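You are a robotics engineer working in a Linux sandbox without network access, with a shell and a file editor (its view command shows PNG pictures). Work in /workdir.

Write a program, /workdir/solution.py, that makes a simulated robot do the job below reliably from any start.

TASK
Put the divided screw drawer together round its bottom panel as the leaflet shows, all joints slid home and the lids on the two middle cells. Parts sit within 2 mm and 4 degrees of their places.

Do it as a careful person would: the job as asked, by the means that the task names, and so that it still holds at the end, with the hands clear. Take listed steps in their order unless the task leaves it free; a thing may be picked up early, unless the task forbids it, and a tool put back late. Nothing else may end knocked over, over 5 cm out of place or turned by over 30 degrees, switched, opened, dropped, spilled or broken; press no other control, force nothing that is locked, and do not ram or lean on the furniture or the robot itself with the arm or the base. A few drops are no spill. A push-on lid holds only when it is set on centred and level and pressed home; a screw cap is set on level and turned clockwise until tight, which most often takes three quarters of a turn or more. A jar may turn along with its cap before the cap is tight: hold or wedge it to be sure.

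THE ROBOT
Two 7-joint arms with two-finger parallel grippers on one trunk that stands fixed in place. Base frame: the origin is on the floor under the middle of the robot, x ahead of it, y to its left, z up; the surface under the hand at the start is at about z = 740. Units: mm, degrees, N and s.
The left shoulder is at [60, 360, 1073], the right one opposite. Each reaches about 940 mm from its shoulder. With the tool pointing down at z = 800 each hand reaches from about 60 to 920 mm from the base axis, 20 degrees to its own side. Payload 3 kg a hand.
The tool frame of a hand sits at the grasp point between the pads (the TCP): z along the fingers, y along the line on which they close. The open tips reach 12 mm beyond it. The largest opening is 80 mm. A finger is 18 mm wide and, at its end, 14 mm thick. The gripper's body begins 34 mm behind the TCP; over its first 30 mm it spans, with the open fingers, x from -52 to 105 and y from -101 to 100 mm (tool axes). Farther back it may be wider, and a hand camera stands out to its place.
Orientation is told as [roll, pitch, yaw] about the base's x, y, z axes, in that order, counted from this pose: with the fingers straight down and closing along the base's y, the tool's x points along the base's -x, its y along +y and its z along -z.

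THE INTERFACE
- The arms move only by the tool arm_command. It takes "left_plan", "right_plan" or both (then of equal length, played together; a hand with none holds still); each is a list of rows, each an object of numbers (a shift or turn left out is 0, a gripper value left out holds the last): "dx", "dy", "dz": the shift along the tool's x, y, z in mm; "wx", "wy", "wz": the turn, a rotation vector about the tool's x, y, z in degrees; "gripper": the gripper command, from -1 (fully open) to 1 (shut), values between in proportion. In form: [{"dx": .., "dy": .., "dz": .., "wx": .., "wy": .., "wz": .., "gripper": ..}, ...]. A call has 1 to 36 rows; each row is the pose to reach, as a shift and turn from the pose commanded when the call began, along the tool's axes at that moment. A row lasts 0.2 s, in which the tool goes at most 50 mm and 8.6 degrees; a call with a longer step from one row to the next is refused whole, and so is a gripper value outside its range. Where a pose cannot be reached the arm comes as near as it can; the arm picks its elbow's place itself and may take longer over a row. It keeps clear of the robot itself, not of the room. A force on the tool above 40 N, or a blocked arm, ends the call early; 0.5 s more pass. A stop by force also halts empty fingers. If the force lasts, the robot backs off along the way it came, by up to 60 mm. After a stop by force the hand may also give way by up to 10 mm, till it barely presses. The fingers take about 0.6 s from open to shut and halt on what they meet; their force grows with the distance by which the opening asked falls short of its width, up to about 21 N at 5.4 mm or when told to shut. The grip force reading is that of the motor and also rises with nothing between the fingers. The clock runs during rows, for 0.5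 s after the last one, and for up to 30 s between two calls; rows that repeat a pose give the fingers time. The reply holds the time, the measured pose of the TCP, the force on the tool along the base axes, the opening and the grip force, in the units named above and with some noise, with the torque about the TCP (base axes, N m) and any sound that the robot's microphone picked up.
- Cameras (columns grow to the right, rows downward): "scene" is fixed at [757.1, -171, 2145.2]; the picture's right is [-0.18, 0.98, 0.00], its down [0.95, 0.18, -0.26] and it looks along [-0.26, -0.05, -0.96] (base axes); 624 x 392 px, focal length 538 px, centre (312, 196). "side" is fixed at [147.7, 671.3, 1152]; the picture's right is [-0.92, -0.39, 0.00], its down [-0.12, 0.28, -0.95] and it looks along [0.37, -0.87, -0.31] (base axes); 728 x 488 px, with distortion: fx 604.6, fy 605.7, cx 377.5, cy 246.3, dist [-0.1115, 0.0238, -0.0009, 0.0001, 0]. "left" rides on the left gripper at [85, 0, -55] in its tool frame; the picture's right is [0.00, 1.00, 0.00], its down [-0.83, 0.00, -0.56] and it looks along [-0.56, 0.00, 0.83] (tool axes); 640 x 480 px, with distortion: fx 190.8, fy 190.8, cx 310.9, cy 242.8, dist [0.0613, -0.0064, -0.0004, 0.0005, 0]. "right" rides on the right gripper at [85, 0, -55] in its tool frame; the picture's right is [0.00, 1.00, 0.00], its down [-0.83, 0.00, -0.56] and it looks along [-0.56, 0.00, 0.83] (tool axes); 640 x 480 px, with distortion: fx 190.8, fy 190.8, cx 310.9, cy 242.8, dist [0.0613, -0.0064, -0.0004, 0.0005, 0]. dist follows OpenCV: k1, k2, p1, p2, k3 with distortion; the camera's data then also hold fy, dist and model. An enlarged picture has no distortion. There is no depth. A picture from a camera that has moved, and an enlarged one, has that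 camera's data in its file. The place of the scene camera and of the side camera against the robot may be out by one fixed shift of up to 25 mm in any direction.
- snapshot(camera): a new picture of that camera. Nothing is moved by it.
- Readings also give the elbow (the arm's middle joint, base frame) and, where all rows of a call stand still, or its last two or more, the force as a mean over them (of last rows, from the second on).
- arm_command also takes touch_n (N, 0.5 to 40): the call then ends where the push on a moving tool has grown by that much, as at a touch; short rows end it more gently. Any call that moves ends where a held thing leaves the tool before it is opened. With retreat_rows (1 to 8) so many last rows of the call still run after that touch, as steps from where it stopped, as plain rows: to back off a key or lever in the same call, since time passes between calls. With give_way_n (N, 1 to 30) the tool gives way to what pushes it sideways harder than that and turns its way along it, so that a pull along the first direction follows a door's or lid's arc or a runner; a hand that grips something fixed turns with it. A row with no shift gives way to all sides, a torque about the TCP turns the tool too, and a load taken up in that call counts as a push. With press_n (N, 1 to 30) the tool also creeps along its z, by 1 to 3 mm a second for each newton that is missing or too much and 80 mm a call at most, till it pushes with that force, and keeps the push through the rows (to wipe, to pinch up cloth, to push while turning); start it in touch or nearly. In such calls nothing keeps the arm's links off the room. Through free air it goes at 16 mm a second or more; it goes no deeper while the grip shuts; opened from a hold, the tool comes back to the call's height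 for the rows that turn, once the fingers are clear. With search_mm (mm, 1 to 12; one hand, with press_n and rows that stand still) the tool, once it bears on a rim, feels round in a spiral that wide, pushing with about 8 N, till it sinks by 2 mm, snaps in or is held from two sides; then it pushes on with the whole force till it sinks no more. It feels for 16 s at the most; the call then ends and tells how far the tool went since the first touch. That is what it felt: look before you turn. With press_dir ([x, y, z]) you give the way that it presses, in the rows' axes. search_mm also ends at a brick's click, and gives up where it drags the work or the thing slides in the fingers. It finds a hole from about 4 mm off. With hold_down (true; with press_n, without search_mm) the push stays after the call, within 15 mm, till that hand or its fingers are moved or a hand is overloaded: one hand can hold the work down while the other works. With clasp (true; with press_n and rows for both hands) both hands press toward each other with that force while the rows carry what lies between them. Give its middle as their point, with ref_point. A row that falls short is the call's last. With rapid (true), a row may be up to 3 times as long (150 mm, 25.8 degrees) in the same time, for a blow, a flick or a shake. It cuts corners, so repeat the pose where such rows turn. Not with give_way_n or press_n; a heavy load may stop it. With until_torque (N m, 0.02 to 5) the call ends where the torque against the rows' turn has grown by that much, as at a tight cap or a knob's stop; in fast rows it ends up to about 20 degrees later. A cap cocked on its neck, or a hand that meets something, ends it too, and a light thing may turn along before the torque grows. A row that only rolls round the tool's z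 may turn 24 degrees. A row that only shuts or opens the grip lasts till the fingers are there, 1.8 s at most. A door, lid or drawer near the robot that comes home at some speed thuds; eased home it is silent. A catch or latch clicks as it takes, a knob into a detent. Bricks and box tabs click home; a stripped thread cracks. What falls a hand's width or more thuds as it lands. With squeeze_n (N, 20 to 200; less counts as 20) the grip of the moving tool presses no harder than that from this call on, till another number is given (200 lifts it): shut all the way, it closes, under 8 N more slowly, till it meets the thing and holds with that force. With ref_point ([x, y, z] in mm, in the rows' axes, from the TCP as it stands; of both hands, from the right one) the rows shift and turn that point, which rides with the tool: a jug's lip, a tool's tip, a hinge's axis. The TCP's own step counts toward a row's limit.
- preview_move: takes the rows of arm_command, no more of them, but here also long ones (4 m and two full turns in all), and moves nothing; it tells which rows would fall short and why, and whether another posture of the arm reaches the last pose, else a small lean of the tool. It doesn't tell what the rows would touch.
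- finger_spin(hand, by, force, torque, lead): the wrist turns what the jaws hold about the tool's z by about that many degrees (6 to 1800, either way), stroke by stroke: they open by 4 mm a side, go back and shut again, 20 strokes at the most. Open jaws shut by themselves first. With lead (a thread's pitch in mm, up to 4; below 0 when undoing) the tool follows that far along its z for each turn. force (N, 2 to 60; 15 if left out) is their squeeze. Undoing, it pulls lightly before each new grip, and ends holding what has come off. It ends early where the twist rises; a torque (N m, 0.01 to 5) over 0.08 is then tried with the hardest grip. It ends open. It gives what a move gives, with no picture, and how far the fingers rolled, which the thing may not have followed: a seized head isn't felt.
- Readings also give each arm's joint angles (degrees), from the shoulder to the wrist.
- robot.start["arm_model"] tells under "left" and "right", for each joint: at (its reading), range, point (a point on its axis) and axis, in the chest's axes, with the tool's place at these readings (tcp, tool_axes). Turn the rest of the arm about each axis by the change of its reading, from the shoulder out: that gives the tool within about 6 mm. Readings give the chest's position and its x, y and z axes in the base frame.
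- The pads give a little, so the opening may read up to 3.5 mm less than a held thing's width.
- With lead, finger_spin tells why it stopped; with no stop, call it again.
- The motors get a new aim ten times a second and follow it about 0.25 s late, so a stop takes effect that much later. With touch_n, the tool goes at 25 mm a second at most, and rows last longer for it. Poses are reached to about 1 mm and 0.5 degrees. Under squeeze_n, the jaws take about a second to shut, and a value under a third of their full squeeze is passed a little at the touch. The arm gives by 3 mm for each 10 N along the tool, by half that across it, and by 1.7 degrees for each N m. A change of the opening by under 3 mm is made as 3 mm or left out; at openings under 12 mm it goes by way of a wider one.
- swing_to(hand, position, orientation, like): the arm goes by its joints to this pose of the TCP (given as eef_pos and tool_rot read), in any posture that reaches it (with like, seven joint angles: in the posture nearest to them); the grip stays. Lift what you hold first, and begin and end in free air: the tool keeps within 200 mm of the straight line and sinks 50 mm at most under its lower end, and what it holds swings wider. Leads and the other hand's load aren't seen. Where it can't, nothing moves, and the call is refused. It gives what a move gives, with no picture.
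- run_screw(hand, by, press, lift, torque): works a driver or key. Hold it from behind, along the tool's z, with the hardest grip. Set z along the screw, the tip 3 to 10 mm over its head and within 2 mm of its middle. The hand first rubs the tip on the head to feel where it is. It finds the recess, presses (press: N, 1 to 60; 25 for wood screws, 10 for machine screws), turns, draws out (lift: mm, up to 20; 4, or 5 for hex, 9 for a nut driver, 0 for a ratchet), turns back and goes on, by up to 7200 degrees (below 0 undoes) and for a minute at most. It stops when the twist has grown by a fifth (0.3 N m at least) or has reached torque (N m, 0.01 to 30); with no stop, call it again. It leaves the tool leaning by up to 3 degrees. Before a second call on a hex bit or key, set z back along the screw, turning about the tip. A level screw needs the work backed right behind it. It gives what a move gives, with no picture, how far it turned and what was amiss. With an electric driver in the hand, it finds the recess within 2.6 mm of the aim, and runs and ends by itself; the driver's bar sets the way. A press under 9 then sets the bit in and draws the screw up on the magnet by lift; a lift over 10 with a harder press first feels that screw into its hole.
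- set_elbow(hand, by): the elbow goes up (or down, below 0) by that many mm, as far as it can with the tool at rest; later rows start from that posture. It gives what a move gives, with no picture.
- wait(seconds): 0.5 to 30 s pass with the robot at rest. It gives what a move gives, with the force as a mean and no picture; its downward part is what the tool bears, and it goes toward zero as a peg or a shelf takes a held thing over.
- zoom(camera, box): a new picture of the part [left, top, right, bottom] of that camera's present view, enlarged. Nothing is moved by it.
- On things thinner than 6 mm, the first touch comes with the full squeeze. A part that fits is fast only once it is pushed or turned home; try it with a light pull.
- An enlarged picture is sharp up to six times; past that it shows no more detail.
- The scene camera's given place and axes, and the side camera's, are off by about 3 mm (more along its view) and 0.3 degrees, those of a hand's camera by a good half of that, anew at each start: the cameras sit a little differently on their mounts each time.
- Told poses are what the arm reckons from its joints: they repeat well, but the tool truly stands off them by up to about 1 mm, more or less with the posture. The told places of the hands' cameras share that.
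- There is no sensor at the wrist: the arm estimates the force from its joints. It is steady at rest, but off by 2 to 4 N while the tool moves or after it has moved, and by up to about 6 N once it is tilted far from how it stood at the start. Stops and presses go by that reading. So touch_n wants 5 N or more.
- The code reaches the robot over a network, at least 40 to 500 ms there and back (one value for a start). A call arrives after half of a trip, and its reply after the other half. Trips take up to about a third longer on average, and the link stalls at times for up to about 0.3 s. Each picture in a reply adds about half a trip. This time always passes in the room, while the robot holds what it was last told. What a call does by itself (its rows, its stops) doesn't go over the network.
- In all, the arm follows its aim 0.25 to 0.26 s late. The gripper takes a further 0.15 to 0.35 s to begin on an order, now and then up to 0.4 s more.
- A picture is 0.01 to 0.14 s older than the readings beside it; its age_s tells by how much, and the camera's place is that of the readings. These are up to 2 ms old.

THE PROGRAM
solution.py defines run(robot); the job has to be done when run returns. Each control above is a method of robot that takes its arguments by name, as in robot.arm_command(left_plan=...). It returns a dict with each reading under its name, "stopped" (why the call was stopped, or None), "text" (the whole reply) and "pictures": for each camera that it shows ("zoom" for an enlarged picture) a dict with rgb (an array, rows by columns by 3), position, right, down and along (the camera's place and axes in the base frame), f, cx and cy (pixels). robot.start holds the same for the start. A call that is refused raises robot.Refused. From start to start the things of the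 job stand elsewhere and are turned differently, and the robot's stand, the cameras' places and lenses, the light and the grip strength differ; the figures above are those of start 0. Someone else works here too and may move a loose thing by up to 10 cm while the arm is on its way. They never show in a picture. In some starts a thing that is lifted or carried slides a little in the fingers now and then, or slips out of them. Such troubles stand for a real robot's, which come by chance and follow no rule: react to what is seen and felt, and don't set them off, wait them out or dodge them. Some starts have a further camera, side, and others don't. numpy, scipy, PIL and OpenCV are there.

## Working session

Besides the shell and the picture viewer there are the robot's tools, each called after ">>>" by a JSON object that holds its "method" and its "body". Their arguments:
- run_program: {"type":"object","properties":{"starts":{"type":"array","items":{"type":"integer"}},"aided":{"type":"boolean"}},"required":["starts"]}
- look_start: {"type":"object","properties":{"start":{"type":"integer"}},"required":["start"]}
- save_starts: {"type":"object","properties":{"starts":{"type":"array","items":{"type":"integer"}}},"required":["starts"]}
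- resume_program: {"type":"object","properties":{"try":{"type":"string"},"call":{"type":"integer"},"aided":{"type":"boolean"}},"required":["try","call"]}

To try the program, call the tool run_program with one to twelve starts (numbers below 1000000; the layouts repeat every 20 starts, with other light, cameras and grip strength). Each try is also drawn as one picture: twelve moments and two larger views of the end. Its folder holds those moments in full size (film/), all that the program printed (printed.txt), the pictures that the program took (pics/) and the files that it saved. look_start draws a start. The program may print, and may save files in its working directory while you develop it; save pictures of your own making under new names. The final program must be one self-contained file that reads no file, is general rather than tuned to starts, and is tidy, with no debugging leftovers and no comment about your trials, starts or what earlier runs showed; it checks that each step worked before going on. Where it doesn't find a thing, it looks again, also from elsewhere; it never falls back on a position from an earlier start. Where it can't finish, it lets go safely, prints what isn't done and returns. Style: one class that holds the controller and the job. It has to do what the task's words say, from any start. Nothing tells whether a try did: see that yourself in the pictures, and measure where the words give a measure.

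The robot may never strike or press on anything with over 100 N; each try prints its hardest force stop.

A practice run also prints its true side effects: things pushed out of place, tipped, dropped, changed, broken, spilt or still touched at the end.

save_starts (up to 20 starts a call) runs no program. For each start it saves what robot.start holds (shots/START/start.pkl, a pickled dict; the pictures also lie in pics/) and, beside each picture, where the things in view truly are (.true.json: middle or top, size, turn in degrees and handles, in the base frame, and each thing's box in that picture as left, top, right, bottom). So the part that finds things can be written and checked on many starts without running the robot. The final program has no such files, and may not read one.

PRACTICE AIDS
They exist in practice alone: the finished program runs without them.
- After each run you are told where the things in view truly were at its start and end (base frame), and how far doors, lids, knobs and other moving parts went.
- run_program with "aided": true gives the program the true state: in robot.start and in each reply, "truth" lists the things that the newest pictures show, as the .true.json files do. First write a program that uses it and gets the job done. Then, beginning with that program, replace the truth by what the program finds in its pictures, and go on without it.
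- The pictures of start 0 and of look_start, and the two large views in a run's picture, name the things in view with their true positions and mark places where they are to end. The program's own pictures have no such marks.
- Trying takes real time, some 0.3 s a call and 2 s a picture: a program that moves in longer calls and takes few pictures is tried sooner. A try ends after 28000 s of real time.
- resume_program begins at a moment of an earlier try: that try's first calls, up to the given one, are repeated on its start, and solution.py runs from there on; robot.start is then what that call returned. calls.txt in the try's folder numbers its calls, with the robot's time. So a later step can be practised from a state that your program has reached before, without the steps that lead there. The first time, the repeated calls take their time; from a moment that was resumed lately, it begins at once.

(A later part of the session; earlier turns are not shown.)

```bash
cd /workdir && sed -n 1,430p dev/src/d_job.py
```

```text
class Trouble(Exception):
    """A step did not go as planned."""


class Unseen(Trouble):
    """The pictures do not show the part in the fingers."""


class DrawerJob:
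    CRUISE = 915.0
    SCATTER = np.array([0.45, 0.45, 0.45, 0.2, 0.2, 0.2])

    def __init__(self, robot):
        self.robot = robot
        self.tool, self.gap, self.force = {}, {}, {}
        self.held = None
        self.read(robot.start)
        self.aim = dict(self.tool)
        self.doubt = {h: np.diag(self.SCATTER ** 2) for h in SHOULDER}
        self.lens = {h: self.view_of(h, robot.start["pictures"][h], np.eye(4)) for h in SHOULDER}
        self.mount = {h: np.eye(4) for h in SHOULDER}
        self.ground = np.full(MAP_SHAPE, TABLE, np.float32)
        self.calibrated = set()
        self.strays, self.misses, self.faults = [], [], []
        self.mat = None
        self.racks = [rack(kind) for kind in RACKS]
        self.built = {"panel": thing("panel", pose(z=TABLE + 3))}
        self.things = [self.built["panel"], *sum(self.racks, [])] + [thing("lid", pose(z=TABLE + 12.5)) for _ in range(2)]

    def log(self, *words):
        pass

    # ------------------------------------------------------------ moving

    def read(self, reply):
        for h in SHOULDER:
            roll, pitch, yaw = reply[h + "_tool_rot"]
            self.tool[h] = pose(*reply[h + "_eef_pos"], yaw, pitch, roll) @ DOWN
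            self.gap[h] = reply[h + "_finger_gap"]
            self.force[h] = np.array(reply[h + "_contact_force"])
        if self.held:
            self.held.part.T = self.tool[self.held.hand] @ self.held.grip

    def load(self, hand):
        return np.linalg.norm(self.force[hand])

    def rows(self, hand, poses, opening=None):
        back = inv(self.aim[hand])
        rows = [dict(zip(("dx", "dy", "dz", "wx", "wy", "wz"), map(float, to_step(back @ T)))) for T in poses]
        if opening is not None:
            rows[0]["gripper"] = float(np.clip(1 - opening / 40, -1, 1))
        return {hand + "_plan": rows}

    def follow(self, hand, planned, doubt):
        """Keeps track of the commanded pose, from which all rows count but which no reading tells."""
        carry = adjoint(inv(planned) @ self.aim[hand])
        spread = carry @ self.doubt[hand] @ carry.T + np.diag((doubt * self.SCATTER) ** 2)
        scatter = self.SCATTER * max(self.load(hand) - 4, 1)
        gain = spread @ inv(spread + np.diag(scatter ** 2))
        miss = to_step(inv(planned) @ self.tool[hand])
        self.aim[hand], self.doubt[hand] = planned @ to_pose(gain @ miss), spread - gain @ spread
        self.log("miss", miss)

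    def play(self, hand, poses, opening=None, **options):
        """Runs the tool through the poses and tells whether a touch ended that early."""
        for first in range(0, len(poses), 36):
            part, start = poses[first:first + 36], self.aim[hand]
            reply = self.robot.arm_command(**self.rows(hand, part, opening), **options)
            self.read(reply)
            stop, end = reply["stopped"] or "", part[-1].copy()
            touched = "on the row's line" in stop
            if touched:
                way = unit((end - start)[:3, 3])
                end[:3, 3] = start[:3, 3] + way * (way @ (self.tool[hand] - start)[:3, 3])
            if touched or "press_n" in options:
                self.follow(hand, end, np.array([1, 1, 2 if touched else 8, 0.3, 0.3, 0.3]))
            elif stop or (np.linalg.norm((end - self.tool[hand])[:3, 3]) > 9 and self.load(hand) < 10):
                stop = stop or "the arm does not reach that far"
                self.aim[hand] = self.tool[hand]
                self.follow(hand, self.tool[hand], 3)
            else:
                self.follow(hand, end, 0.1)
            if self.held and (self.gap[self.held.hand] < 2 or "left the tool" in stop):
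                self.strays.append(self.held.part)
                self.held = None
                raise Trouble("the part slipped out of the fingers")
            if stop and "touch_n" not in options:
                raise Trouble(stop)
            if stop:
                return True
        return False

    def move(self, hand, target, opening=None, shift=35.0, **options):
        return self.play(hand, straight(hand, self.aim[hand], target, shift, 7.5), opening, **options)

    def shift(self, hand, by, pace, **options):
        return self.move(hand, pose(*by) @ self.aim[hand], shift=pace, **options)

    def grip(self, hand, opening):
        self.play(hand, [self.aim[hand]] * 2, opening)

    def rise(self, hand, z, opening=None):
        if self.aim[hand][2, 3] < z - 1:
            self.move(hand, raised(self.aim[hand], z - self.aim[hand][2, 3]), opening, 20.0)

    def travel(self, hand, target, opening=None):
        """Goes up, over and down to the target, with the other hand out of the way."""
        self.park(OTHER[hand])
        self.rise(hand, self.CRUISE)
        self.move(hand, raised(target, max(self.CRUISE - target[2, 3], 0)), opening)
        if target[2, 3] < self.CRUISE:
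            self.move(hand, target, shift=20.0)

    def reaches(self, hand, tools):
        """Whether the arm can visit these poses one after the other."""
        self.park(OTHER[hand])
        poses = [self.aim[hand]]
        for T in tools:
            over = raised(T, max(self.CRUISE - T[2, 3], 0))
            poses += straight(hand, poses[-1], over, 150.0, 30.0) + [T, over]
        return self.possible(self.rows(hand, poses[1:37]))

    def possible(self, plans):
        reply = self.robot.preview_move(**plans)
        return not any(reply.get(hand + " hand would fall short") for hand in SHOULDER)

    def park(self, hand):
        if np.linalg.norm((self.aim[hand] - PARK[hand])[:3, 3]) > 20:
            self.rise(hand, 980.0)
            self.move(hand, PARK[hand], shift=45.0)

    # ------------------------------------------------------------ looking

    def view_of(self, hand, picture, mount):
        view = make_view(picture, hand, self.tool[hand], self.gap[hand])
        view.camera = view.told @ mount
        return view

    def look(self, hand, points=None):
        """A picture from the hand's camera, enlarged to the points if any are given."""
        if points is None:
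            return self.view_of(hand, self.robot.snapshot(camera=hand)["pictures"][hand], self.mount[hand])
        lens = self.lens[hand]
        size = np.array(lens.image.shape[1::-1], float)
        uv = np.clip(project(lens, apply(lens.tool @ inv(self.tool[hand]), points)), 0, size * (1, 0.85))
        span = size * np.clip((1.06 * np.ptp(uv, axis=0) + 12) / size, 1 / 6, 1).max()
        corner = np.clip((uv.min(0) + uv.max(0) - span) / 2, 0, size - span)
        reply = self.robot.zoom(camera=hand, box=[float(v) for v in (*corner, *(corner + span))])
        return self.view_of(hand, reply["pictures"]["zoom"], self.mount[hand])

    def others(self, *things):
        return without(self.things, things)

    def near(self, part):
        """The things that reach high enough and close enough to hide some of the part."""
        low = bottom_of(part)
        return [t for t in self.others(part) if t.T[2, 3] + t.shape.half[2] > low + 3
                and np.linalg.norm((t.T - part.T)[:2, 3]) < 200]

    def refit(self, views, things, least=0.5, **options):
        """Moves the things, as one, to where the pictures show them, if they do. After a poor fit it searches wider."""
        result = fit(views, things, self.others(*things), **options)
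        if result.support < 0.75 and any(options.get("window", ())):
            wider = fit(views, things, self.others(*things), **{**options, "window": np.multiply(options["window"], 3)})
            result = wider if wider.support > result.support + 0.08 else result
        self.log("fit", [t.kind for t in things], result)
        if result.support >= least:
            for t in things:
                t.T = result.motion @ t.T
        return result.support >= least

    def groups(self):
        """The things that move as one: the drawer, the stands with their boards, and each part that stands alone."""
        groups = [list(self.built.values())] + self.racks
        return groups + [[t] for t in self.others(*sum(groups, []), *self.strays, self.held and self.held.part)]

    def survey(self):
        """Looks over the whole mat, and again from elsewhere if need be, until everything is accounted for."""
        views = []
        for spots in SURVEYS:
            for hand, x, y, z, yaw in spots:
                self.travel(hand, pose(x, y, z, yaw) @ DOWN)
                views.append(self.look(hand))
            plans = cache(lambda z: plan_view(views, z))
            self.mat = mat_of(plans(TABLE))
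            moved = [group for group in self.groups() if not self.refit(views, group, 0.62, window=(5, 5, 0, 0, 0, 3))]
            missing = [group[0] for group in moved if not self.search(views, plans, group)]
            if not missing:
                self.ground = ground_of(views, self.things, self.mat)
                return
        for t in missing:
            if t.kind == "panel" and 1 < len(self.built) < 4:
                self.strays.append(self.built.popitem()[1])
            elif t.kind in THICKNESS and self.mat[map_cells(t.T[:2, 3])]:
                self.strays.append(t)
        raise Trouble("not found: " + ", ".join(t.kind for t in missing))

    def search(self, views, plans, group):
        """Searches the mat for a group of things, and moves it to where it is found. A lone board may have fallen
        over, and is left to a closer search."""
        kind, others, home = group[0].kind, self.others(*group), inv(levelled(group[0].T, 0))
        if kind in THICKNESS and kind != "lid":
            return False
        model = [thing(t.kind, home @ t.T) for t in group]
        period = SYMMETRY.get(kind, 360) if len(group) == 1 else 360
        allowed = self.mat & (height_map(self.ground, others, 0) <= TABLE + 6)
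        results = []
        for score, T in scan(plans, model, allowed, np.arange(0, period, 9 if kind == "lid" else 3), 4):
            result = fit(views, [thing(t.kind, T @ t.T) for t in model], others, window=(5, 5, 0, 0, 0, 4))
            results.append((result.support * min(result.seen / 80, 1) + 0.3 * score, result.motion @ T))
        merit, T = max(results, key=lambda result: result[0], default=(0, None))
        self.log("search", kind, [round(float(r[0]), 2) for r in results], T)
        if merit > 0.95:
            for t in group:
                t.T = T @ home @ t.T
        return merit > 0.95

    def look_round(self, point):
        """Four close pictures of what lies round a point."""
        hand = min(SHOULDER, key=lambda hand: abs(np.linalg.norm(point - SHOULDER[hand]) - 560))
        x, y = within_reach(hand, point, 55)
        views = []
        for turn in (-135, -45, 45, 135):
            yaw = bearing(hand, pose(x, y)) + WRIST_MIDDLE[hand] + turn
            self.travel(hand, pose(x, y, 1000, yaw) @ pose(-45) @ DOWN)
            views.append(self.look(hand, apply(pose(*point, 0, yaw), border((-170, -170), (170, 170), TABLE + 20, 340))))
        return views

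    def hunt(self, part):
        """Finds how a stray part lies: where it was last, or else round about."""
        for point in part.T[:2, 3] + [(0, 0), (-150, 0), (0, 170), (0, -170), (150, 0)]:
            views = self.look_round(point)
            for group in self.groups():
                if np.linalg.norm(group[0].T[:2, 3] - point) < 330:
                    self.refit(views, group, 0.62, window=(5, 5, 0, 0, 0, 3))
            T = find_fallen(views, part, self.others(part))
            self.log("NOTE hunt", part.kind, T)
            if T is not None:
                part.T = T
                return
        raise Trouble(f"not found: {part.kind}")

    def calibrate(self, hand):
        """Finds how the hand's camera truly sits, from pictures of the panel at several turns of the wrist."""
        panel = self.built["panel"]
        x, y = within_reach(hand, panel.T[:2, 3])
        middle = bearing(hand, pose(x, y))
        views = []
        for turn, aside, z in ((-80, 0, 930), (0, -110, 960), (0, 110, 960), (80, 0, 930), (0, 0, self.CRUISE)):
            self.travel(hand, pose(x, y, z, middle) @ pose(0, aside, 0, turn) @ DOWN, 80)
            views.append(self.look(hand, apply(panel.T, 1.05 * panel.shape.corners)))
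        measured = thing("panel", panel.T)
        support = fit_together(views, [measured], self.others(panel), [(10, 10, 0, 0, 0, 5)], [0] * 5, (2.5,) * 3 + (0.3,) * 3, 8)
        self.log("mount", hand, support, to_step(inv(views[0].told) @ views[0].camera))
        if support[0] < 0.6:
            raise Trouble("the panel is not where it was")
        self.mount[hand], panel.T = inv(views[0].told) @ views[0].camera, measured.T
        self.calibrated.add(hand)

    def look_at_drawer(self, hand, turn):
        """Measures each built part in two pictures from above, and gives its ends' errors against its place."""
        parts, views = list(self.built.values()), []
        middle = pose(*self.frame()[:2, 3], 960, yaw_of(self.frame()))
        middle = min((middle @ pose(yaw=k) for k in range(0, 360, 90)),
                     key=lambda T: abs(wrist_turn(hand, T @ DOWN) - turn))
        for x, y in ((5, -55), (85, 55)):
            tool = middle @ pose(x, y) @ DOWN
            tool[:2, 3] = within_reach(hand, tool[:2, 3])
            self.travel(hand, tool, 80)
            views.append(self.look(hand, np.concatenate([apply(t.T, 1.04 * t.shape.corners[1::2]) for t in parts])))
        self.refit(views, parts, window=(4, 4, 0, 0, 0, 1.5))
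        for step in STEPS[4:]:
            if step.name in self.built:
                self.built[step.name].T = joint_target(step, self.built)[0]
        open_edges = ["right side" not in self.built, "back" not in self.built]
        sigmas = [np.multiply((1, 1, 0, 0, 0, 0.5), open_edges + [open_edges[1]] * 4)]
        sigmas += [np.multiply((0.8, 0.8, 0.3, 0, 0.15, 0.5), 1 if name in WALLS else 0.5) for name in list(self.built)[1:]]
        sigmas[-1][2:5] = 1.5, 0, 0.7
        before = [t.T for t in parts]
        supports = fit_together(views, parts, self.others(*parts), sigmas, (0, 1), (0.7, 0.7, 1, 0.15, 0.15, 0.15), 4)
        errors = {}
        for (name, t), support, T in list(zip(self.built.items(), supports, before))[1:]:
            if support < 0.75:
                starts = [T @ pose(0, 0, (a + b) / 2, 0, np.degrees((a - b) / 2 / t.shape.half[0]))
                          for a, b in product((0, 4, 9), repeat=2)]
                result = fit_from(starts, views, t.kind, self.others(t), lambda fit: fit.support - abs(fit.T - T)[2, 3] / 100,
                                  sigma=(0.8, 0.8, 1, 0, 0.5, 0.4))
                t.T, support = result.T, result.support
            if support > 0.65:
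                errors[name] = end_errors(t, self.frame() @ PLACES[name])
            t.T = levelled(t.T, T[2, 3]) if name in errors else T
            self.log("   ", name, support, support, errors[name].ravel() if name in errors else "unseen")
        return errors

    def frame(self):
        """The drawer's frame: the panel's, or the middle of the walls once they hide its edges."""
        if "back" not in self.built:
            return self.built["panel"].T
        panel = self.built["panel"].T
        steps = [to_step(inv(panel) @ self.built[name].T @ inv(PLACES[name])) for name in WALLS]
        return levelled(panel @ to_pose(np.mean(steps, 0)), TABLE + 3)

    # ------------------------------------------------------------ picking up

    def choose_carry(self, parts, place):
        """The most comfortable way, if there is one, to take one of the parts to the place."""
        options = [option for part in parts
                   for option in carries(part, place, height_map(self.ground, self.others(part)))]
        options.sort(key=lambda option: option.cost)
        return next((option for option in options[:10] if self.reaches(option.hand, option.tools)), None)

    def pick(self, carry):
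        hand, part, grip = carry.hand, carry.part, carry.grip
        opening = THICKNESS[part.kind] + 16
        over = raised(part.T @ inv(grip), 125)
        if part.kind != "lid":
            over = over @ pose(part.shape.half[0] - 112 + grip[0, 3])
            over[:2, 3] = within_reach(hand, over[:2, 3], 0)
        self.travel(hand, over, opening)
        view = self.look(hand, apply(part.T, part.shape.corners[1::2] + np.sign(part.shape.corners[1::2]) * (6, 6, 0)))
        if not self.refit([view], [part], window=(5, 5, 0, 0, 0, 2.5)):
            raise Trouble("the part is not where it was")
        self.move(hand, raised(part.T @ inv(grip), 45), shift=25.0)
        if self.move(hand, part.T @ inv(grip), shift=5.0, touch_n=12):
            raise Trouble("the fingers met something on their way down")
        self.seize(hand, part, grip, THICKNESS[part.kind], carry.turn)
        self.shift(hand, (0, 0, 24), 6.0)

    def seize(self, hand, part, grip, width, turn=0, upright=True):
        """Shuts the fingers on the part, which centres it and, if it is a board, squares it."""
        self.grip(hand, 0)
        if abs(self.gap[hand] - width + 0.5) > 3:
            self.grip(hand, max(self.gap[hand], width) + 14)
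            raise Trouble("the fingers did not close on the part")
        off = to_step(inv(self.tool[hand]) @ part.T @ inv(grip))
        off[[1] if part.kind == "lid" else [1, 3, 5]] = 0
        self.held = Record(hand=hand, part=part, grip=to_pose(off) @ grip, turn=turn, upright=upright, merit=1.0, meant=grip)
        self.racks = [without(group, [part]) for group in self.racks]
        self.strays = without(self.strays, [part])

    def back_off(self, hand):
        self.move(hand, self.aim[hand] @ pose(z=-60), shift=8.0)

    def close_look(self):
        """Measures how the part sits in the fingers; the pictures also show what lies below it. A fit that is
        worse than the last one means that the part has slid, and it is then searched for more widely."""
        held = self.held
        hand, part, tool = held.hand, held.part, self.tool[held.hand]
        if part.kind == "lid":
            spans, sigma = [((45, -36, 20), (-20, 36, 10))], (3, 1, 3, 0, 3, 3)
        else:
            spans, sigma = [((99, 0, -6), (40, 0, -6)), ((60, 0, -6), (-90, 0, -6))], (3, 0.7, 3, 0, 2, 0.4)
        views = [self.look(hand, apply(tool, span)) for span in spans]
        options = dict(kind=part.kind, others=self.near(part), frame=tool, top_only=False)
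        result = fit_from([part.T], views, sigma=sigma, **options)
        self.log("fit", result)
        if result.merit < held.merit - 0.06:
            starts = [tool @ pose(x, 0, z, 0, pitch) @ held.grip
                      for x, z, pitch in product((0, -5, 5), (1, -4, 6, 11), (0, -6, 6))]
            wider = fit_from(starts, views, sigma=np.multiply(sigma, (3, 1.5, 3, 1, 3, 1)),
                             window=(3, 1.5, 3, 0, 3, 0), **options)
            self.log("wider", wider)
            result = wider if wider.merit > result.merit + 0.03 else result
        if result.support < 0.5:
            raise Unseen("the part in the fingers is not seen")
        part.T, held.grip, held.merit = result.T, inv(tool) @ result.T, result.merit
        self.log("in hand", to_step(held.grip @ inv(held.meant)))
        return views

    # ------------------------------------------------------------ fitting

    def misfit(self, place):
        """Where the held part's two lower corners are, seen from where they should be."""
        return end_errors(self.held.part, place)

    def height(self, place):
        """How far above its place the held part is where the fingers have it."""
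        return self.tool[self.held.hand][2, 3] - apply(place @ inv(self.held.grip), (0, 0, 0))[2]

    def align(self, place, slack, along=3.0):
        """Brings the held part to the place. The arm ends each approach a little off, so it approaches anew
        until the readings are good: first in turn, then in position. Along the part the slack is wider."""
        hand, length = self.held.hand, 2 * self.held.part.shape.half[0]
        nudge = np.zeros(4)

        def goal(away):
            x, y, z, yaw = nudge + away
            return place @ pose(x, y, z, yaw) @ inv(self.held.grip)

        self.move(hand, goal(np.zeros(4)), shift=4.0)
        for attempt in range(12):
            a, b = self.misfit(place)
            if abs(b[1] - a[1]) < slack * (1 + attempt / 8):
                break
            nudge[3] -= np.degrees((b[1] - a[1]) / length) / (attempt + 3)
            self.play(hand, [goal(np.array([0, 0, 0, (-1) ** attempt * (1.2 + 0.17 * attempt)]))] * 2
                      + [goal(np.zeros(4))])
        for attempt in range(16):
            off = self.misfit(place).mean(0)
            if np.hypot(off[0] / along, off[1]) < 0.6 * slack * (1 + attempt / 8):
                break
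            nudge[:2] -= off[:2] / (attempt + 3)
            away = goal(np.zeros(4))
            away[:2, 3] += (2.3 + 0.13 * attempt) * (-1) ** np.array([attempt, attempt // 2])
            self.play(hand, [away] * 2 + [goal(np.zeros(4))])
        self.log("aligned", self.misfit(place).ravel())

    def sight(self, step, rough=False):
        """Measures the held part and the drawer below it, and gives the part's place in its joints."""
        views = self.close_look()
        if step.kind == "lid":
            views = [self.look(self.held.hand, apply(self.frame(), list(product((-85, 85), (-60, 60), (55,)))))]
        parts = list(self.built.values())
        heights = [t.T[2, 3] for t in parts]
        if not self.refit(views, parts, sigma=(2, 2, 0.5, 0, 0, 1), window=np.multiply((3, 3, 0, 0, 0, 1.5), rough)):
            raise Trouble("the drawer is not where it was")
        for name in () if rough else sorted({name for name, _, _ in step.joints}):
            self.refit(views, [self.built[name]], sigma=(0.15, 0.15, 0, 0, 0, 0.07))
        for t, z in zip(parts, heights):
            t.T = levelled(t.T, z)
        target, strain = joint_target(step, self.built)
        self.log("target", target, "strain", strain)
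        return target

    def insert(self, step):
        """Starts the held part into its joints and slides it home, trying a little aside each time that it jams."""
        hand, (first, last) = self.held.hand, ENTRY[step.kind]
        turned = pose(yaw=self.held.turn)
```

```bash
cd /workdir && sed -n 430,840p dev/src/d_job.py
```

```text
        turned = pose(yaw=self.held.turn)
        self.travel(hand, raised(joint_target(step, self.built)[0] @ turned, first + 22) @ inv(self.held.grip))
        target = self.sight(step, rough=True)
        aside = 0.0
        for x, y, yaw in TRIES[step.kind]:
            self.move(hand, raised(target @ turned, first + 4) @ inv(self.held.grip), shift=10.0)
            target = self.sight(step)
            start = target @ pose(*BIAS.get(step.name, (0, 0))) @ pose(x + aside, y, 0, yaw) @ turned
            self.align(raised(start, first + 2.5), *SLACK[step.kind])
            if (step.kind in ("front", "lid") or self.enter(start, last)) and self.slide_home(step, target @ turned):
                return
            if step.kind in ("short", "long"):
                aside = 0.6 * aside - 0.45 * turned[0, 0] * np.clip(np.diff(self.misfit(start)[:, 2])[0] / 2, -1, 1)
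            self.shift(hand, (0, 0, first + 4 - self.misfit(start)[:, 2].min()), 4.0)
        raise Trouble("it does not go into its joints")

    def enter(self, place, last):
        """Lowers the part a little way into its joints, and tells whether both ends went along."""
        self.shift(self.held.hand, (0, 0, last - 6.5 - self.misfit(place)[:, 2].mean()), 1.5, touch_n=14)
        self.close_look()
        self.log("ENTRY", self.misfit(place).ravel() - (0, 0, last, 0, 0, last))
        return self.misfit(place)[:, 2].max() < last - 3.4

    def slide_home(self, step, place):
        """Lowers the started part and tells whether it stands. A wall's foot has to pass the edge of the panel."""
        hand = self.held.hand
        outward = -place[:3, 1]
        for attempt in range(4):
            if step.name in WALLS:
                self.shift(hand, (0, 0, 9 - self.misfit(place)[:, 2].min()), 5.0, touch_n=14)
                inward = self.misfit(self.built["panel"].T @ step.place)[:, 1].max()
                self.log("inward", inward)
                if inward > 0.1 - 0.7 * attempt and self.height(place) < 14:
                    self.shift(hand, outward * (1.0 if attempt else inward + 0.5), 1.0)
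            elif attempt:
                self.shift(hand, (0, 0, 3), 2.0)
            self.shift(hand, (0, 0, -5 - self.height(place)), 2.5, touch_n=10 + 2 * attempt)
            if step.name in WALLS or (step.kind != "lid" and self.height(place) > 1.8):
                self.close_look()
            self.log("DOWN", self.misfit(place).ravel(), self.height(place))
            if self.height(place) < 1.8:
                return True
            if step.kind == "lid" or np.ptp(self.misfit(place)[:, 2]) > 6:
                break
        return False

    def draw_up(self, place):
        """Slides the standing wall in the fingers to the place."""
        hand = self.held.hand
        self.shift(hand, (0, 0, 1.2 + (self.tool[hand] - self.aim[hand])[2, 3]), 2.0)
        for _ in range(3):
            off = place[:3, :2] @ self.misfit(place).mean(0)[:2]
            if np.abs(off).max() < 0.55:
                break
            self.shift(hand, -off, 1.0)
        self.shift(hand, (0, 0, -1.2), 2.0)
        self.log("DRAWN", self.misfit(place).ravel())

    def let_go(self):
        hand, self.held = self.held.hand, None
        self.grip(hand, self.gap[hand] + 11)
        self.shift(hand, (0, 0, 40), 10.0)

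    def put_down(self, spot):
        """Sets the held part on the mat."""
        held = self.held
        hand, part = held.hand, held.part
        self.travel(hand, raised(spot, 25) @ inv(held.grip))
        if held.upright:
            with suppress(Unseen):
                self.close_look()
        self.move(hand, raised(spot, 20) @ inv(held.grip), shift=5.0, touch_n=8)
        self.shift(hand, (0, 0, -35), 3.0, touch_n=7)
        self.let_go()
        if held.upright:
            part.T = levelled(part.T, spot[2, 3])
        else:
            self.strays.append(part)

    def free_spots(self, part, place, taken):
        """Spots off what is taken, from which the part can later be carried to its place."""
        heights = height_map(taken, self.others(part), 0)
        return (spot for spot in free_spots(part, heights, self.mat) if carries(thing(part.kind, spot), place, heights))

    def set_aside(self, part, place, taken):
        for spot in self.free_spots(part, place, taken):
            carry = self.choose_carry([part], spot)
            if carry:
                self.pick(carry)
                return self.put_down(spot @ pose(yaw=carry.turn))
        raise Trouble(f"no hand can move the {part.kind}")

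    def unload(self):
        """Sets what is in the fingers, if anything, on the mat and well away from the drawer."""
        if self.held:
            hand, part, grip = self.held.hand, self.held.part, self.held.grip
            self.rise(hand, self.CRUISE)
            for spot in self.free_spots(part, self.frame() @ place_of(part.kind), self.workplace(70)):
                if not self.held.upright:
                    lying = thing(part.kind, spot @ pose(roll=round(tilt_of(DOWN @ grip), -1) * np.sign((DOWN @ grip)[2, 1])))
                    spot = raised(lying.T, TABLE - bottom_of(lying))
                if comfortable(hand, spot @ inv(grip)) and tilt_of(spot @ inv(grip) @ DOWN) < 55:
                    return self.put_down(spot)
            raise Trouble(f"there is no room for the {part.kind}")

    # ------------------------------------------------------------ taking up a fallen part

    def rescue(self, part):
        """Gets a stray part upright into a hand, after clearing the way to it or pushing it into the open."""
        for _ in range(6):
            loose = [t for t in self.others(*self.built.values(), *self.strays)
                     if t.kind in THICKNESS and carries(t, t.T, height_map(self.ground, self.others(t)))]
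            fixed = self.others(part, *loose)
            options = with_hands(rescues(part, fixed, loose, self.misses), self.ground)
            if not options or options[0].cost > 250:
                options = sorted(options + with_hands(shoves(part, fixed, loose, self.mat), self.ground), key=lambda o: o.cost)
            option = next((o for o in options[:20] if self.reaches(o.hand, o.tools)), None)
            if not option:
                break
            self.log("NOTE cost", float(option.cost))
            if not option.grip:
                self.shove(part, option)
            elif option.blockers:
                blocker = option.blockers[0]
                self.log("NOTE blocker", blocker.kind)
                taken = np.maximum(self.workplace(40), height_map(self.ground, [part], 110))
                self.set_aside(blocker, self.frame() @ place_of(blocker.kind), taken)
            else:
                return self.take_up(part, option)
            self.hunt(part)
        raise Trouble(f"no hand gets at the fallen {part.kind}")

    def take_up(self, part, option):
        hand, grip, (entry, tool) = option.hand, option.grip, option.tools
        self.log("NOTE take", hand, grip.width, inv(grip.T), "usual" * grip.usual, tilt_of(tool @ DOWN), option.opening)
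        self.misses.append(grip.T)
        self.travel(hand, entry @ pose(z=-55), option.opening)
        try:
            self.move(hand, entry @ pose(z=1.5 * (grip.width > 20)), shift=4.0, touch_n=7)
            self.log("NOTE depth", to_step(inv(entry) @ self.tool[hand])[:3])
            if (inv(entry) @ self.tool[hand])[2, 3] < -5.5:
                raise Trouble("the fingers met something on their way down")
            if np.linalg.norm((tool - entry)[:3, 3]) > 1:
                self.move(hand, tool, shift=3.0, touch_n=12)
            part.T = option.righted
            self.seize(hand, part, grip.T, grip.width, upright=grip.upright)
        except Trouble:
            self.back_off(hand)
            raise
        self.shift(hand, 30 * unit((0, 0, 1) - tool[2, 1] * tool[:3, 1]), 5.0)
        self.rise(hand, self.CRUISE)
        if not grip.upright:
            grip = self.hand_over()
        self.misses = []
        if not grip.usual:
            self.unload()

    def can_meet(self, giver, tools):
        taker = OTHER[giver]
        offer = straight(giver, self.aim[giver], tools[giver], 150.0, 30.0)
        come = straight(taker, self.aim[taker], tools[taker] @ pose(z=-70), 150.0, 30.0) + [tools[taker]]
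        return self.possible({**self.rows(giver, offer + offer[-1:] * len(come)),
                              **self.rows(taker, [self.aim[taker]] * len(offer) + come)})

    def hand_over(self):
        """Passes the held part to the other hand, and gives the grip in which that one has it."""
        giver, part = self.held.hand, self.held.part
        taker = OTHER[giver]
        self.rise(giver, 980.0)
        options = handovers(giver, part.kind, self.held.grip, self.gap[giver])
        option = next((option for option in options[:120:3] if self.can_meet(giver, option.tools)), None)
        if not option:
            raise Trouble("the hands cannot meet")
        grip = option.grip
        self.log("NOTE hand over", inv(grip.T), option.tools[giver], option.tools[taker])
        self.move(giver, option.tools[giver])
        try:
            self.move(taker, option.tools[taker] @ pose(z=-70), grip.width + 18)
            views = [self.look(hand, apply(part.T, 1.1 * part.shape.corners)) for hand in SHOULDER]
            self.refit(views, [part], 0.45, sigma=(4, 4, 4, 4, 4, 4), window=(3, 3, 3, 0, 0, 0), top_only=False)
            self.held.grip = inv(self.tool[giver]) @ part.T
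            if self.move(taker, part.T @ inv(grip.T), shift=5.0, touch_n=10):
                raise Trouble("the other hand does not get at the part")
            self.seize(taker, part, grip.T, grip.width)
            self.grip(giver, self.gap[giver] + 20)
        finally:
            empty = OTHER[self.held.hand] if self.held else taker
            self.back_off(empty)
            self.park(empty)
        return grip

    def shove(self, part, option):
        hand, (start, end) = option.hand, option.tools
        self.log("NOTE shove", hand, start, end, option.opening)
        self.travel(hand, raised(start, 50), option.opening)
        if self.move(hand, start, shift=4.0, touch_n=7):
            self.shift(hand, (0, 0, 1.5), 2.0)
        way, before = (end - start)[:3, 3], self.tool[hand]
        self.shift(hand, way, 5.0, touch_n=12)
        part.T = pose(*(self.tool[hand] - before)[:3, 3]) @ part.T
        self.shift(hand, (0, 0, 8) - 8 * unit(way), 3.0)

    # ------------------------------------------------------------ making room

    def workplace(self, margin):
        """The ground, with the finished drawer and a margin round it."""
        return np.maximum(self.ground, height_map(np.zeros_like(self.ground), drawer_at(self.frame()), margin))

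    def make_room(self):
        """Pushes the panel to where there is room for the walls and the hands reach, and clears away what hinders."""
        panel, barred = self.built["panel"], set()
        lids = [t for t in self.things if t.kind == "lid"]
        for attempt in range(20):
            fixed = self.others(panel, *lids)
            pushes = plan_pushes(panel.T, self.ground, self.mat, fixed, barred)
            self.log("PUSHES", None if pushes is None else [(p.hand, p.way, site_of(p.panels[-1]).round()) for p in pushes])
            if pushes is None or (attempt > 10 and len(pushes) > 2):
                self.clear_wall()
                continue
            site = pushes[-1].panels[-1] if pushes else panel.T
            taken = np.maximum(height_map(self.ground, drawer_at(site), 6), sweep(pushes))
            for lid in lids:
                if ((taken[footprint(apply(lid.T, lid.shape.corners))] > TABLE).any()
                        or not carries(lid, site @ place_of("lid"), height_map(taken, fixed, 0))):
                    self.unload()
                    self.set_aside(lid, site @ place_of("lid"), taken)
            if not pushes:
                panel.T = min((panel.T, panel.T @ pose(yaw=180)), key=lambda T: awkwardness(T, fixed, self.ground))
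                return
            if self.held:
                self.unload()
            elif self.push(pushes[0]):
                barred = set()
            else:
                barred.add(pushes[0].way)
        raise Trouble("the panel does not go where there is room")

    def clear_wall(self):
        """Takes the wall that is nearest to the panel out of its stand."""
        walls = [t for group in self.racks for t in group if t.kind in ("front", "back", "side")]
        if not walls:
            raise Trouble("there is no room round the panel")
        wall = min(walls, key=lambda t: np.linalg.norm((t.T - self.frame())[:2, 3]))
        self.unload()
        self.set_aside(wall, self.frame() @ place_of(wall.kind), self.workplace(110))

    def push(self, push):
        """Tells whether the fingers got down beside the panel to push it."""
        hand, panel = push.hand, self.built["panel"]
        if not self.reaches(hand, push.tools[[0, -1]]):
            return False
        self.travel(hand, raised(push.tools[0], 110), 80)
        self.find_panel(hand, (4, 4, 0, 0, 0, 2))
        tools = panel.T @ inv(push.panels[0]) @ push.tools
        self.move(hand, raised(tools[0], 100), shift=15.0)
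        self.move(hand, tools[0], shift=5.0, touch_n=10)
        down = (self.tool[hand] - tools[0])[2, 3] < 2
        if down:
            self.play(hand, [T for a, b in zip(tools, tools[1:]) for T in straight(hand, a, b, 5.0, 5.0)], touch_n=15)
            panel.T = levelled(self.tool[hand] @ inv(push.tools[1]) @ push.panels[1], TABLE + 3)
            back = self.aim[hand] @ inv(push.tools[1]) @ push.panels[1] @ inv(push.panels[0]) @ push.tools[0]
            self.move(hand, raised(back, 8), shift=3.0)
        self.rise(hand, self.CRUISE)
        self.log("PUSHED", panel.T)
        self.find_panel(hand, (12, 12, 0, 0, 0, 8))
        self.log("PUSHED", panel.T)
        return down

    def find_panel(self, hand, window):
        panel = self.built["panel"]
        if not self.refit([self.look(hand, apply(panel.T, 1.2 * panel.shape.corners))], [panel], 0.6, window=window):
            raise Trouble("the panel is not where it was")

    # ------------------------------------------------------------ the job

    def prepare(self):
        if self.mat is None:
            self.survey()
        for hand in sorted(set(SHOULDER) - self.calibrated):
            self.calibrate(hand)
        self.make_room()

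    def fetch(self, step):
        place = joint_target(step, self.built)[0]
        if self.held:
            tool = place @ pose(yaw=self.held.turn) @ inv(self.held.grip)
            if not (comfortable(self.held.hand, tool) and self.reaches(self.held.hand, [tool])):
                self.unload()
        if self.held:
            return
        parts = [t for t in self.others(*self.built.values())[::-1] if t.kind == step.kind]
        carry = self.choose_carry(parts[:1], place) or self.choose_carry(parts, place)
        if not carry:
            self.set_aside(parts[0], place, self.workplace(15))
            carry = self.choose_carry(parts, place)
        if not carry:
            raise Trouble("no hand reaches both the part and its place")
        self.pick(carry)

    def add(self, step):
        """Does one step of the leaflet and checks it."""
        self.log("=====", step.name)
        while self.strays:
            self.unload()
            self.rescue(self.strays[0])
        if self.held and self.held.part.kind != step.kind:
            self.unload()
        if len(self.built) == 1:
            self.prepare()
        self.fetch(step)
        held = self.held
        self.insert(step)
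        if step.name in WALLS:
            owner = "panel" if step.name == "front" else "front"
            self.draw_up(self.built[owner].T @ inv(PLACES[owner]) @ step.place)
        self.let_go()
        held.part.T = levelled(held.part.T @ pose(yaw=-held.turn), TABLE + 3 + step.place[2, 3])
        self.built[step.name] = held.part
        self.faults = self.inspect(held.hand)
        faults = [name for name in self.faults if name == step.name or name.startswith("lid")]
        self.strays += [self.built.pop(name) for name in faults]
        if faults:
            raise Trouble("it does not sit in its place")

    def inspect(self, hand):
        """Presses down what stands proud, closes the dovetails once the short dividers are in, and names the parts
        that are still not in their places."""
        for attempt in range(4):
            errors = self.look_at_drawer(hand, 90 * (attempt % 2))
            faults = [name for name in list(self.built)[1:]
                      if name not in errors or errors[name][:, 2].max() > 2 or np.abs(errors[name]).max() > 5]
            if attempt == 3:
                break
            if faults and faults[0] in errors:
                self.press_down(faults[0], errors[faults[0]])
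            elif not faults and "short divider 3" in self.built and attempt < 2 and gaping(errors) > 1.0:
                self.close_up()
            elif not faults:
                break
        return faults

    def touch(self, tools, opening, force):
        """Takes the first of the ways (from, to) that an arm can go, and goes it till the fingertips bear that force."""
        heights = height_map(self.ground, self.others(*self.built.values()))
        ways = [(hand, way) for hand, way in product(SHOULDER, tools)
                if above(heights, apply(way[0], hand_points(opening))) and abs(wrist_turn(hand, way[0])) < WRIST_RANGE - 6]
        for hand, (start, end) in sorted(ways, key=lambda way: abs(stretch(way[0], way[1][0]) - 520)):
            if self.reaches(hand, [start, end]):
                self.travel(hand, raised(start, 50), opening)
                if not self.move(hand, start, shift=5.0, touch_n=10):
                    self.move(hand, end, shift=2.5, touch_n=force)
                    self.move(hand, raised(start, 5), shift=3.0)
                return self.rise(hand, self.CRUISE)

    def close_up(self):
        """Pushes low on the front or the back until the whole drawer slides, which takes up the dovetails' play."""
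        self.log("NOTE close up")
        stances = [(self.built[name].T @ pose(0, -8, -1, 90), pose(pitch=-10) @ pose(-9, 0, 12, flip) @ DOWN)
                   for name in ("back", "front") for flip in (0, 180)]
        self.touch([[face @ pose(depth) @ stance for depth in (-8, 8)] for face, stance in stances], 80, 15)

    def press_down(self, name, ends):
        part = self.built[name]
        x, _, z = part.shape.half
        along = 0 if part.kind == "lid" else np.clip(np.ptp(ends[:, 2]), 0, 2) * 0.3 * x * np.sign(ends[1, 2] - ends[0, 2])
        self.log("NOTE press", name)
        self.touch([[part.T @ pose(along, 0, z + 12 + height, turn) @ DOWN for height in (ends[:, 2].max() + 8, -6)]
                    for turn in (0, 180)], 0, 15)

    def recover(self):
        """Gets the hands up, finds out anew where everything is, and frees the hands."""
        for hand in SHOULDER:
            self.rise(hand, self.CRUISE)
        for part in self.strays:
            self.hunt(part)
        self.survey()
        self.unload()

    def withdraw(self):
        """Stands a part that is still in the fingers on the mat, and takes both hands away."""
        with suppress(Trouble, self.robot.Refused):
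            self.unload()
        for hand in SHOULDER:
            with suppress(Trouble, self.robot.Refused):
                self.park(hand)

    def missing(self):
        return [step for step in STEPS if step.name not in self.built]

    def work(self):
        troubles, shaken = 0, False
        while self.missing() and troubles < 14:
            try:
                if shaken:
                    self.recover()
                shaken = False
                self.add(self.missing()[0])
            except (Trouble, self.robot.Refused) as trouble:
                print(f"{self.missing()[0].name}: {trouble}")
                self.log("TROUBLE", trouble)
                troubles, shaken = troubles + 1, True
        faults = [step.name for step in self.missing()] or self.faults
        self.withdraw()
        print("Not done: " + ", ".join(faults) if faults else "The drawer is put together.")


def run(robot):
    DrawerJob(robot).work()
```

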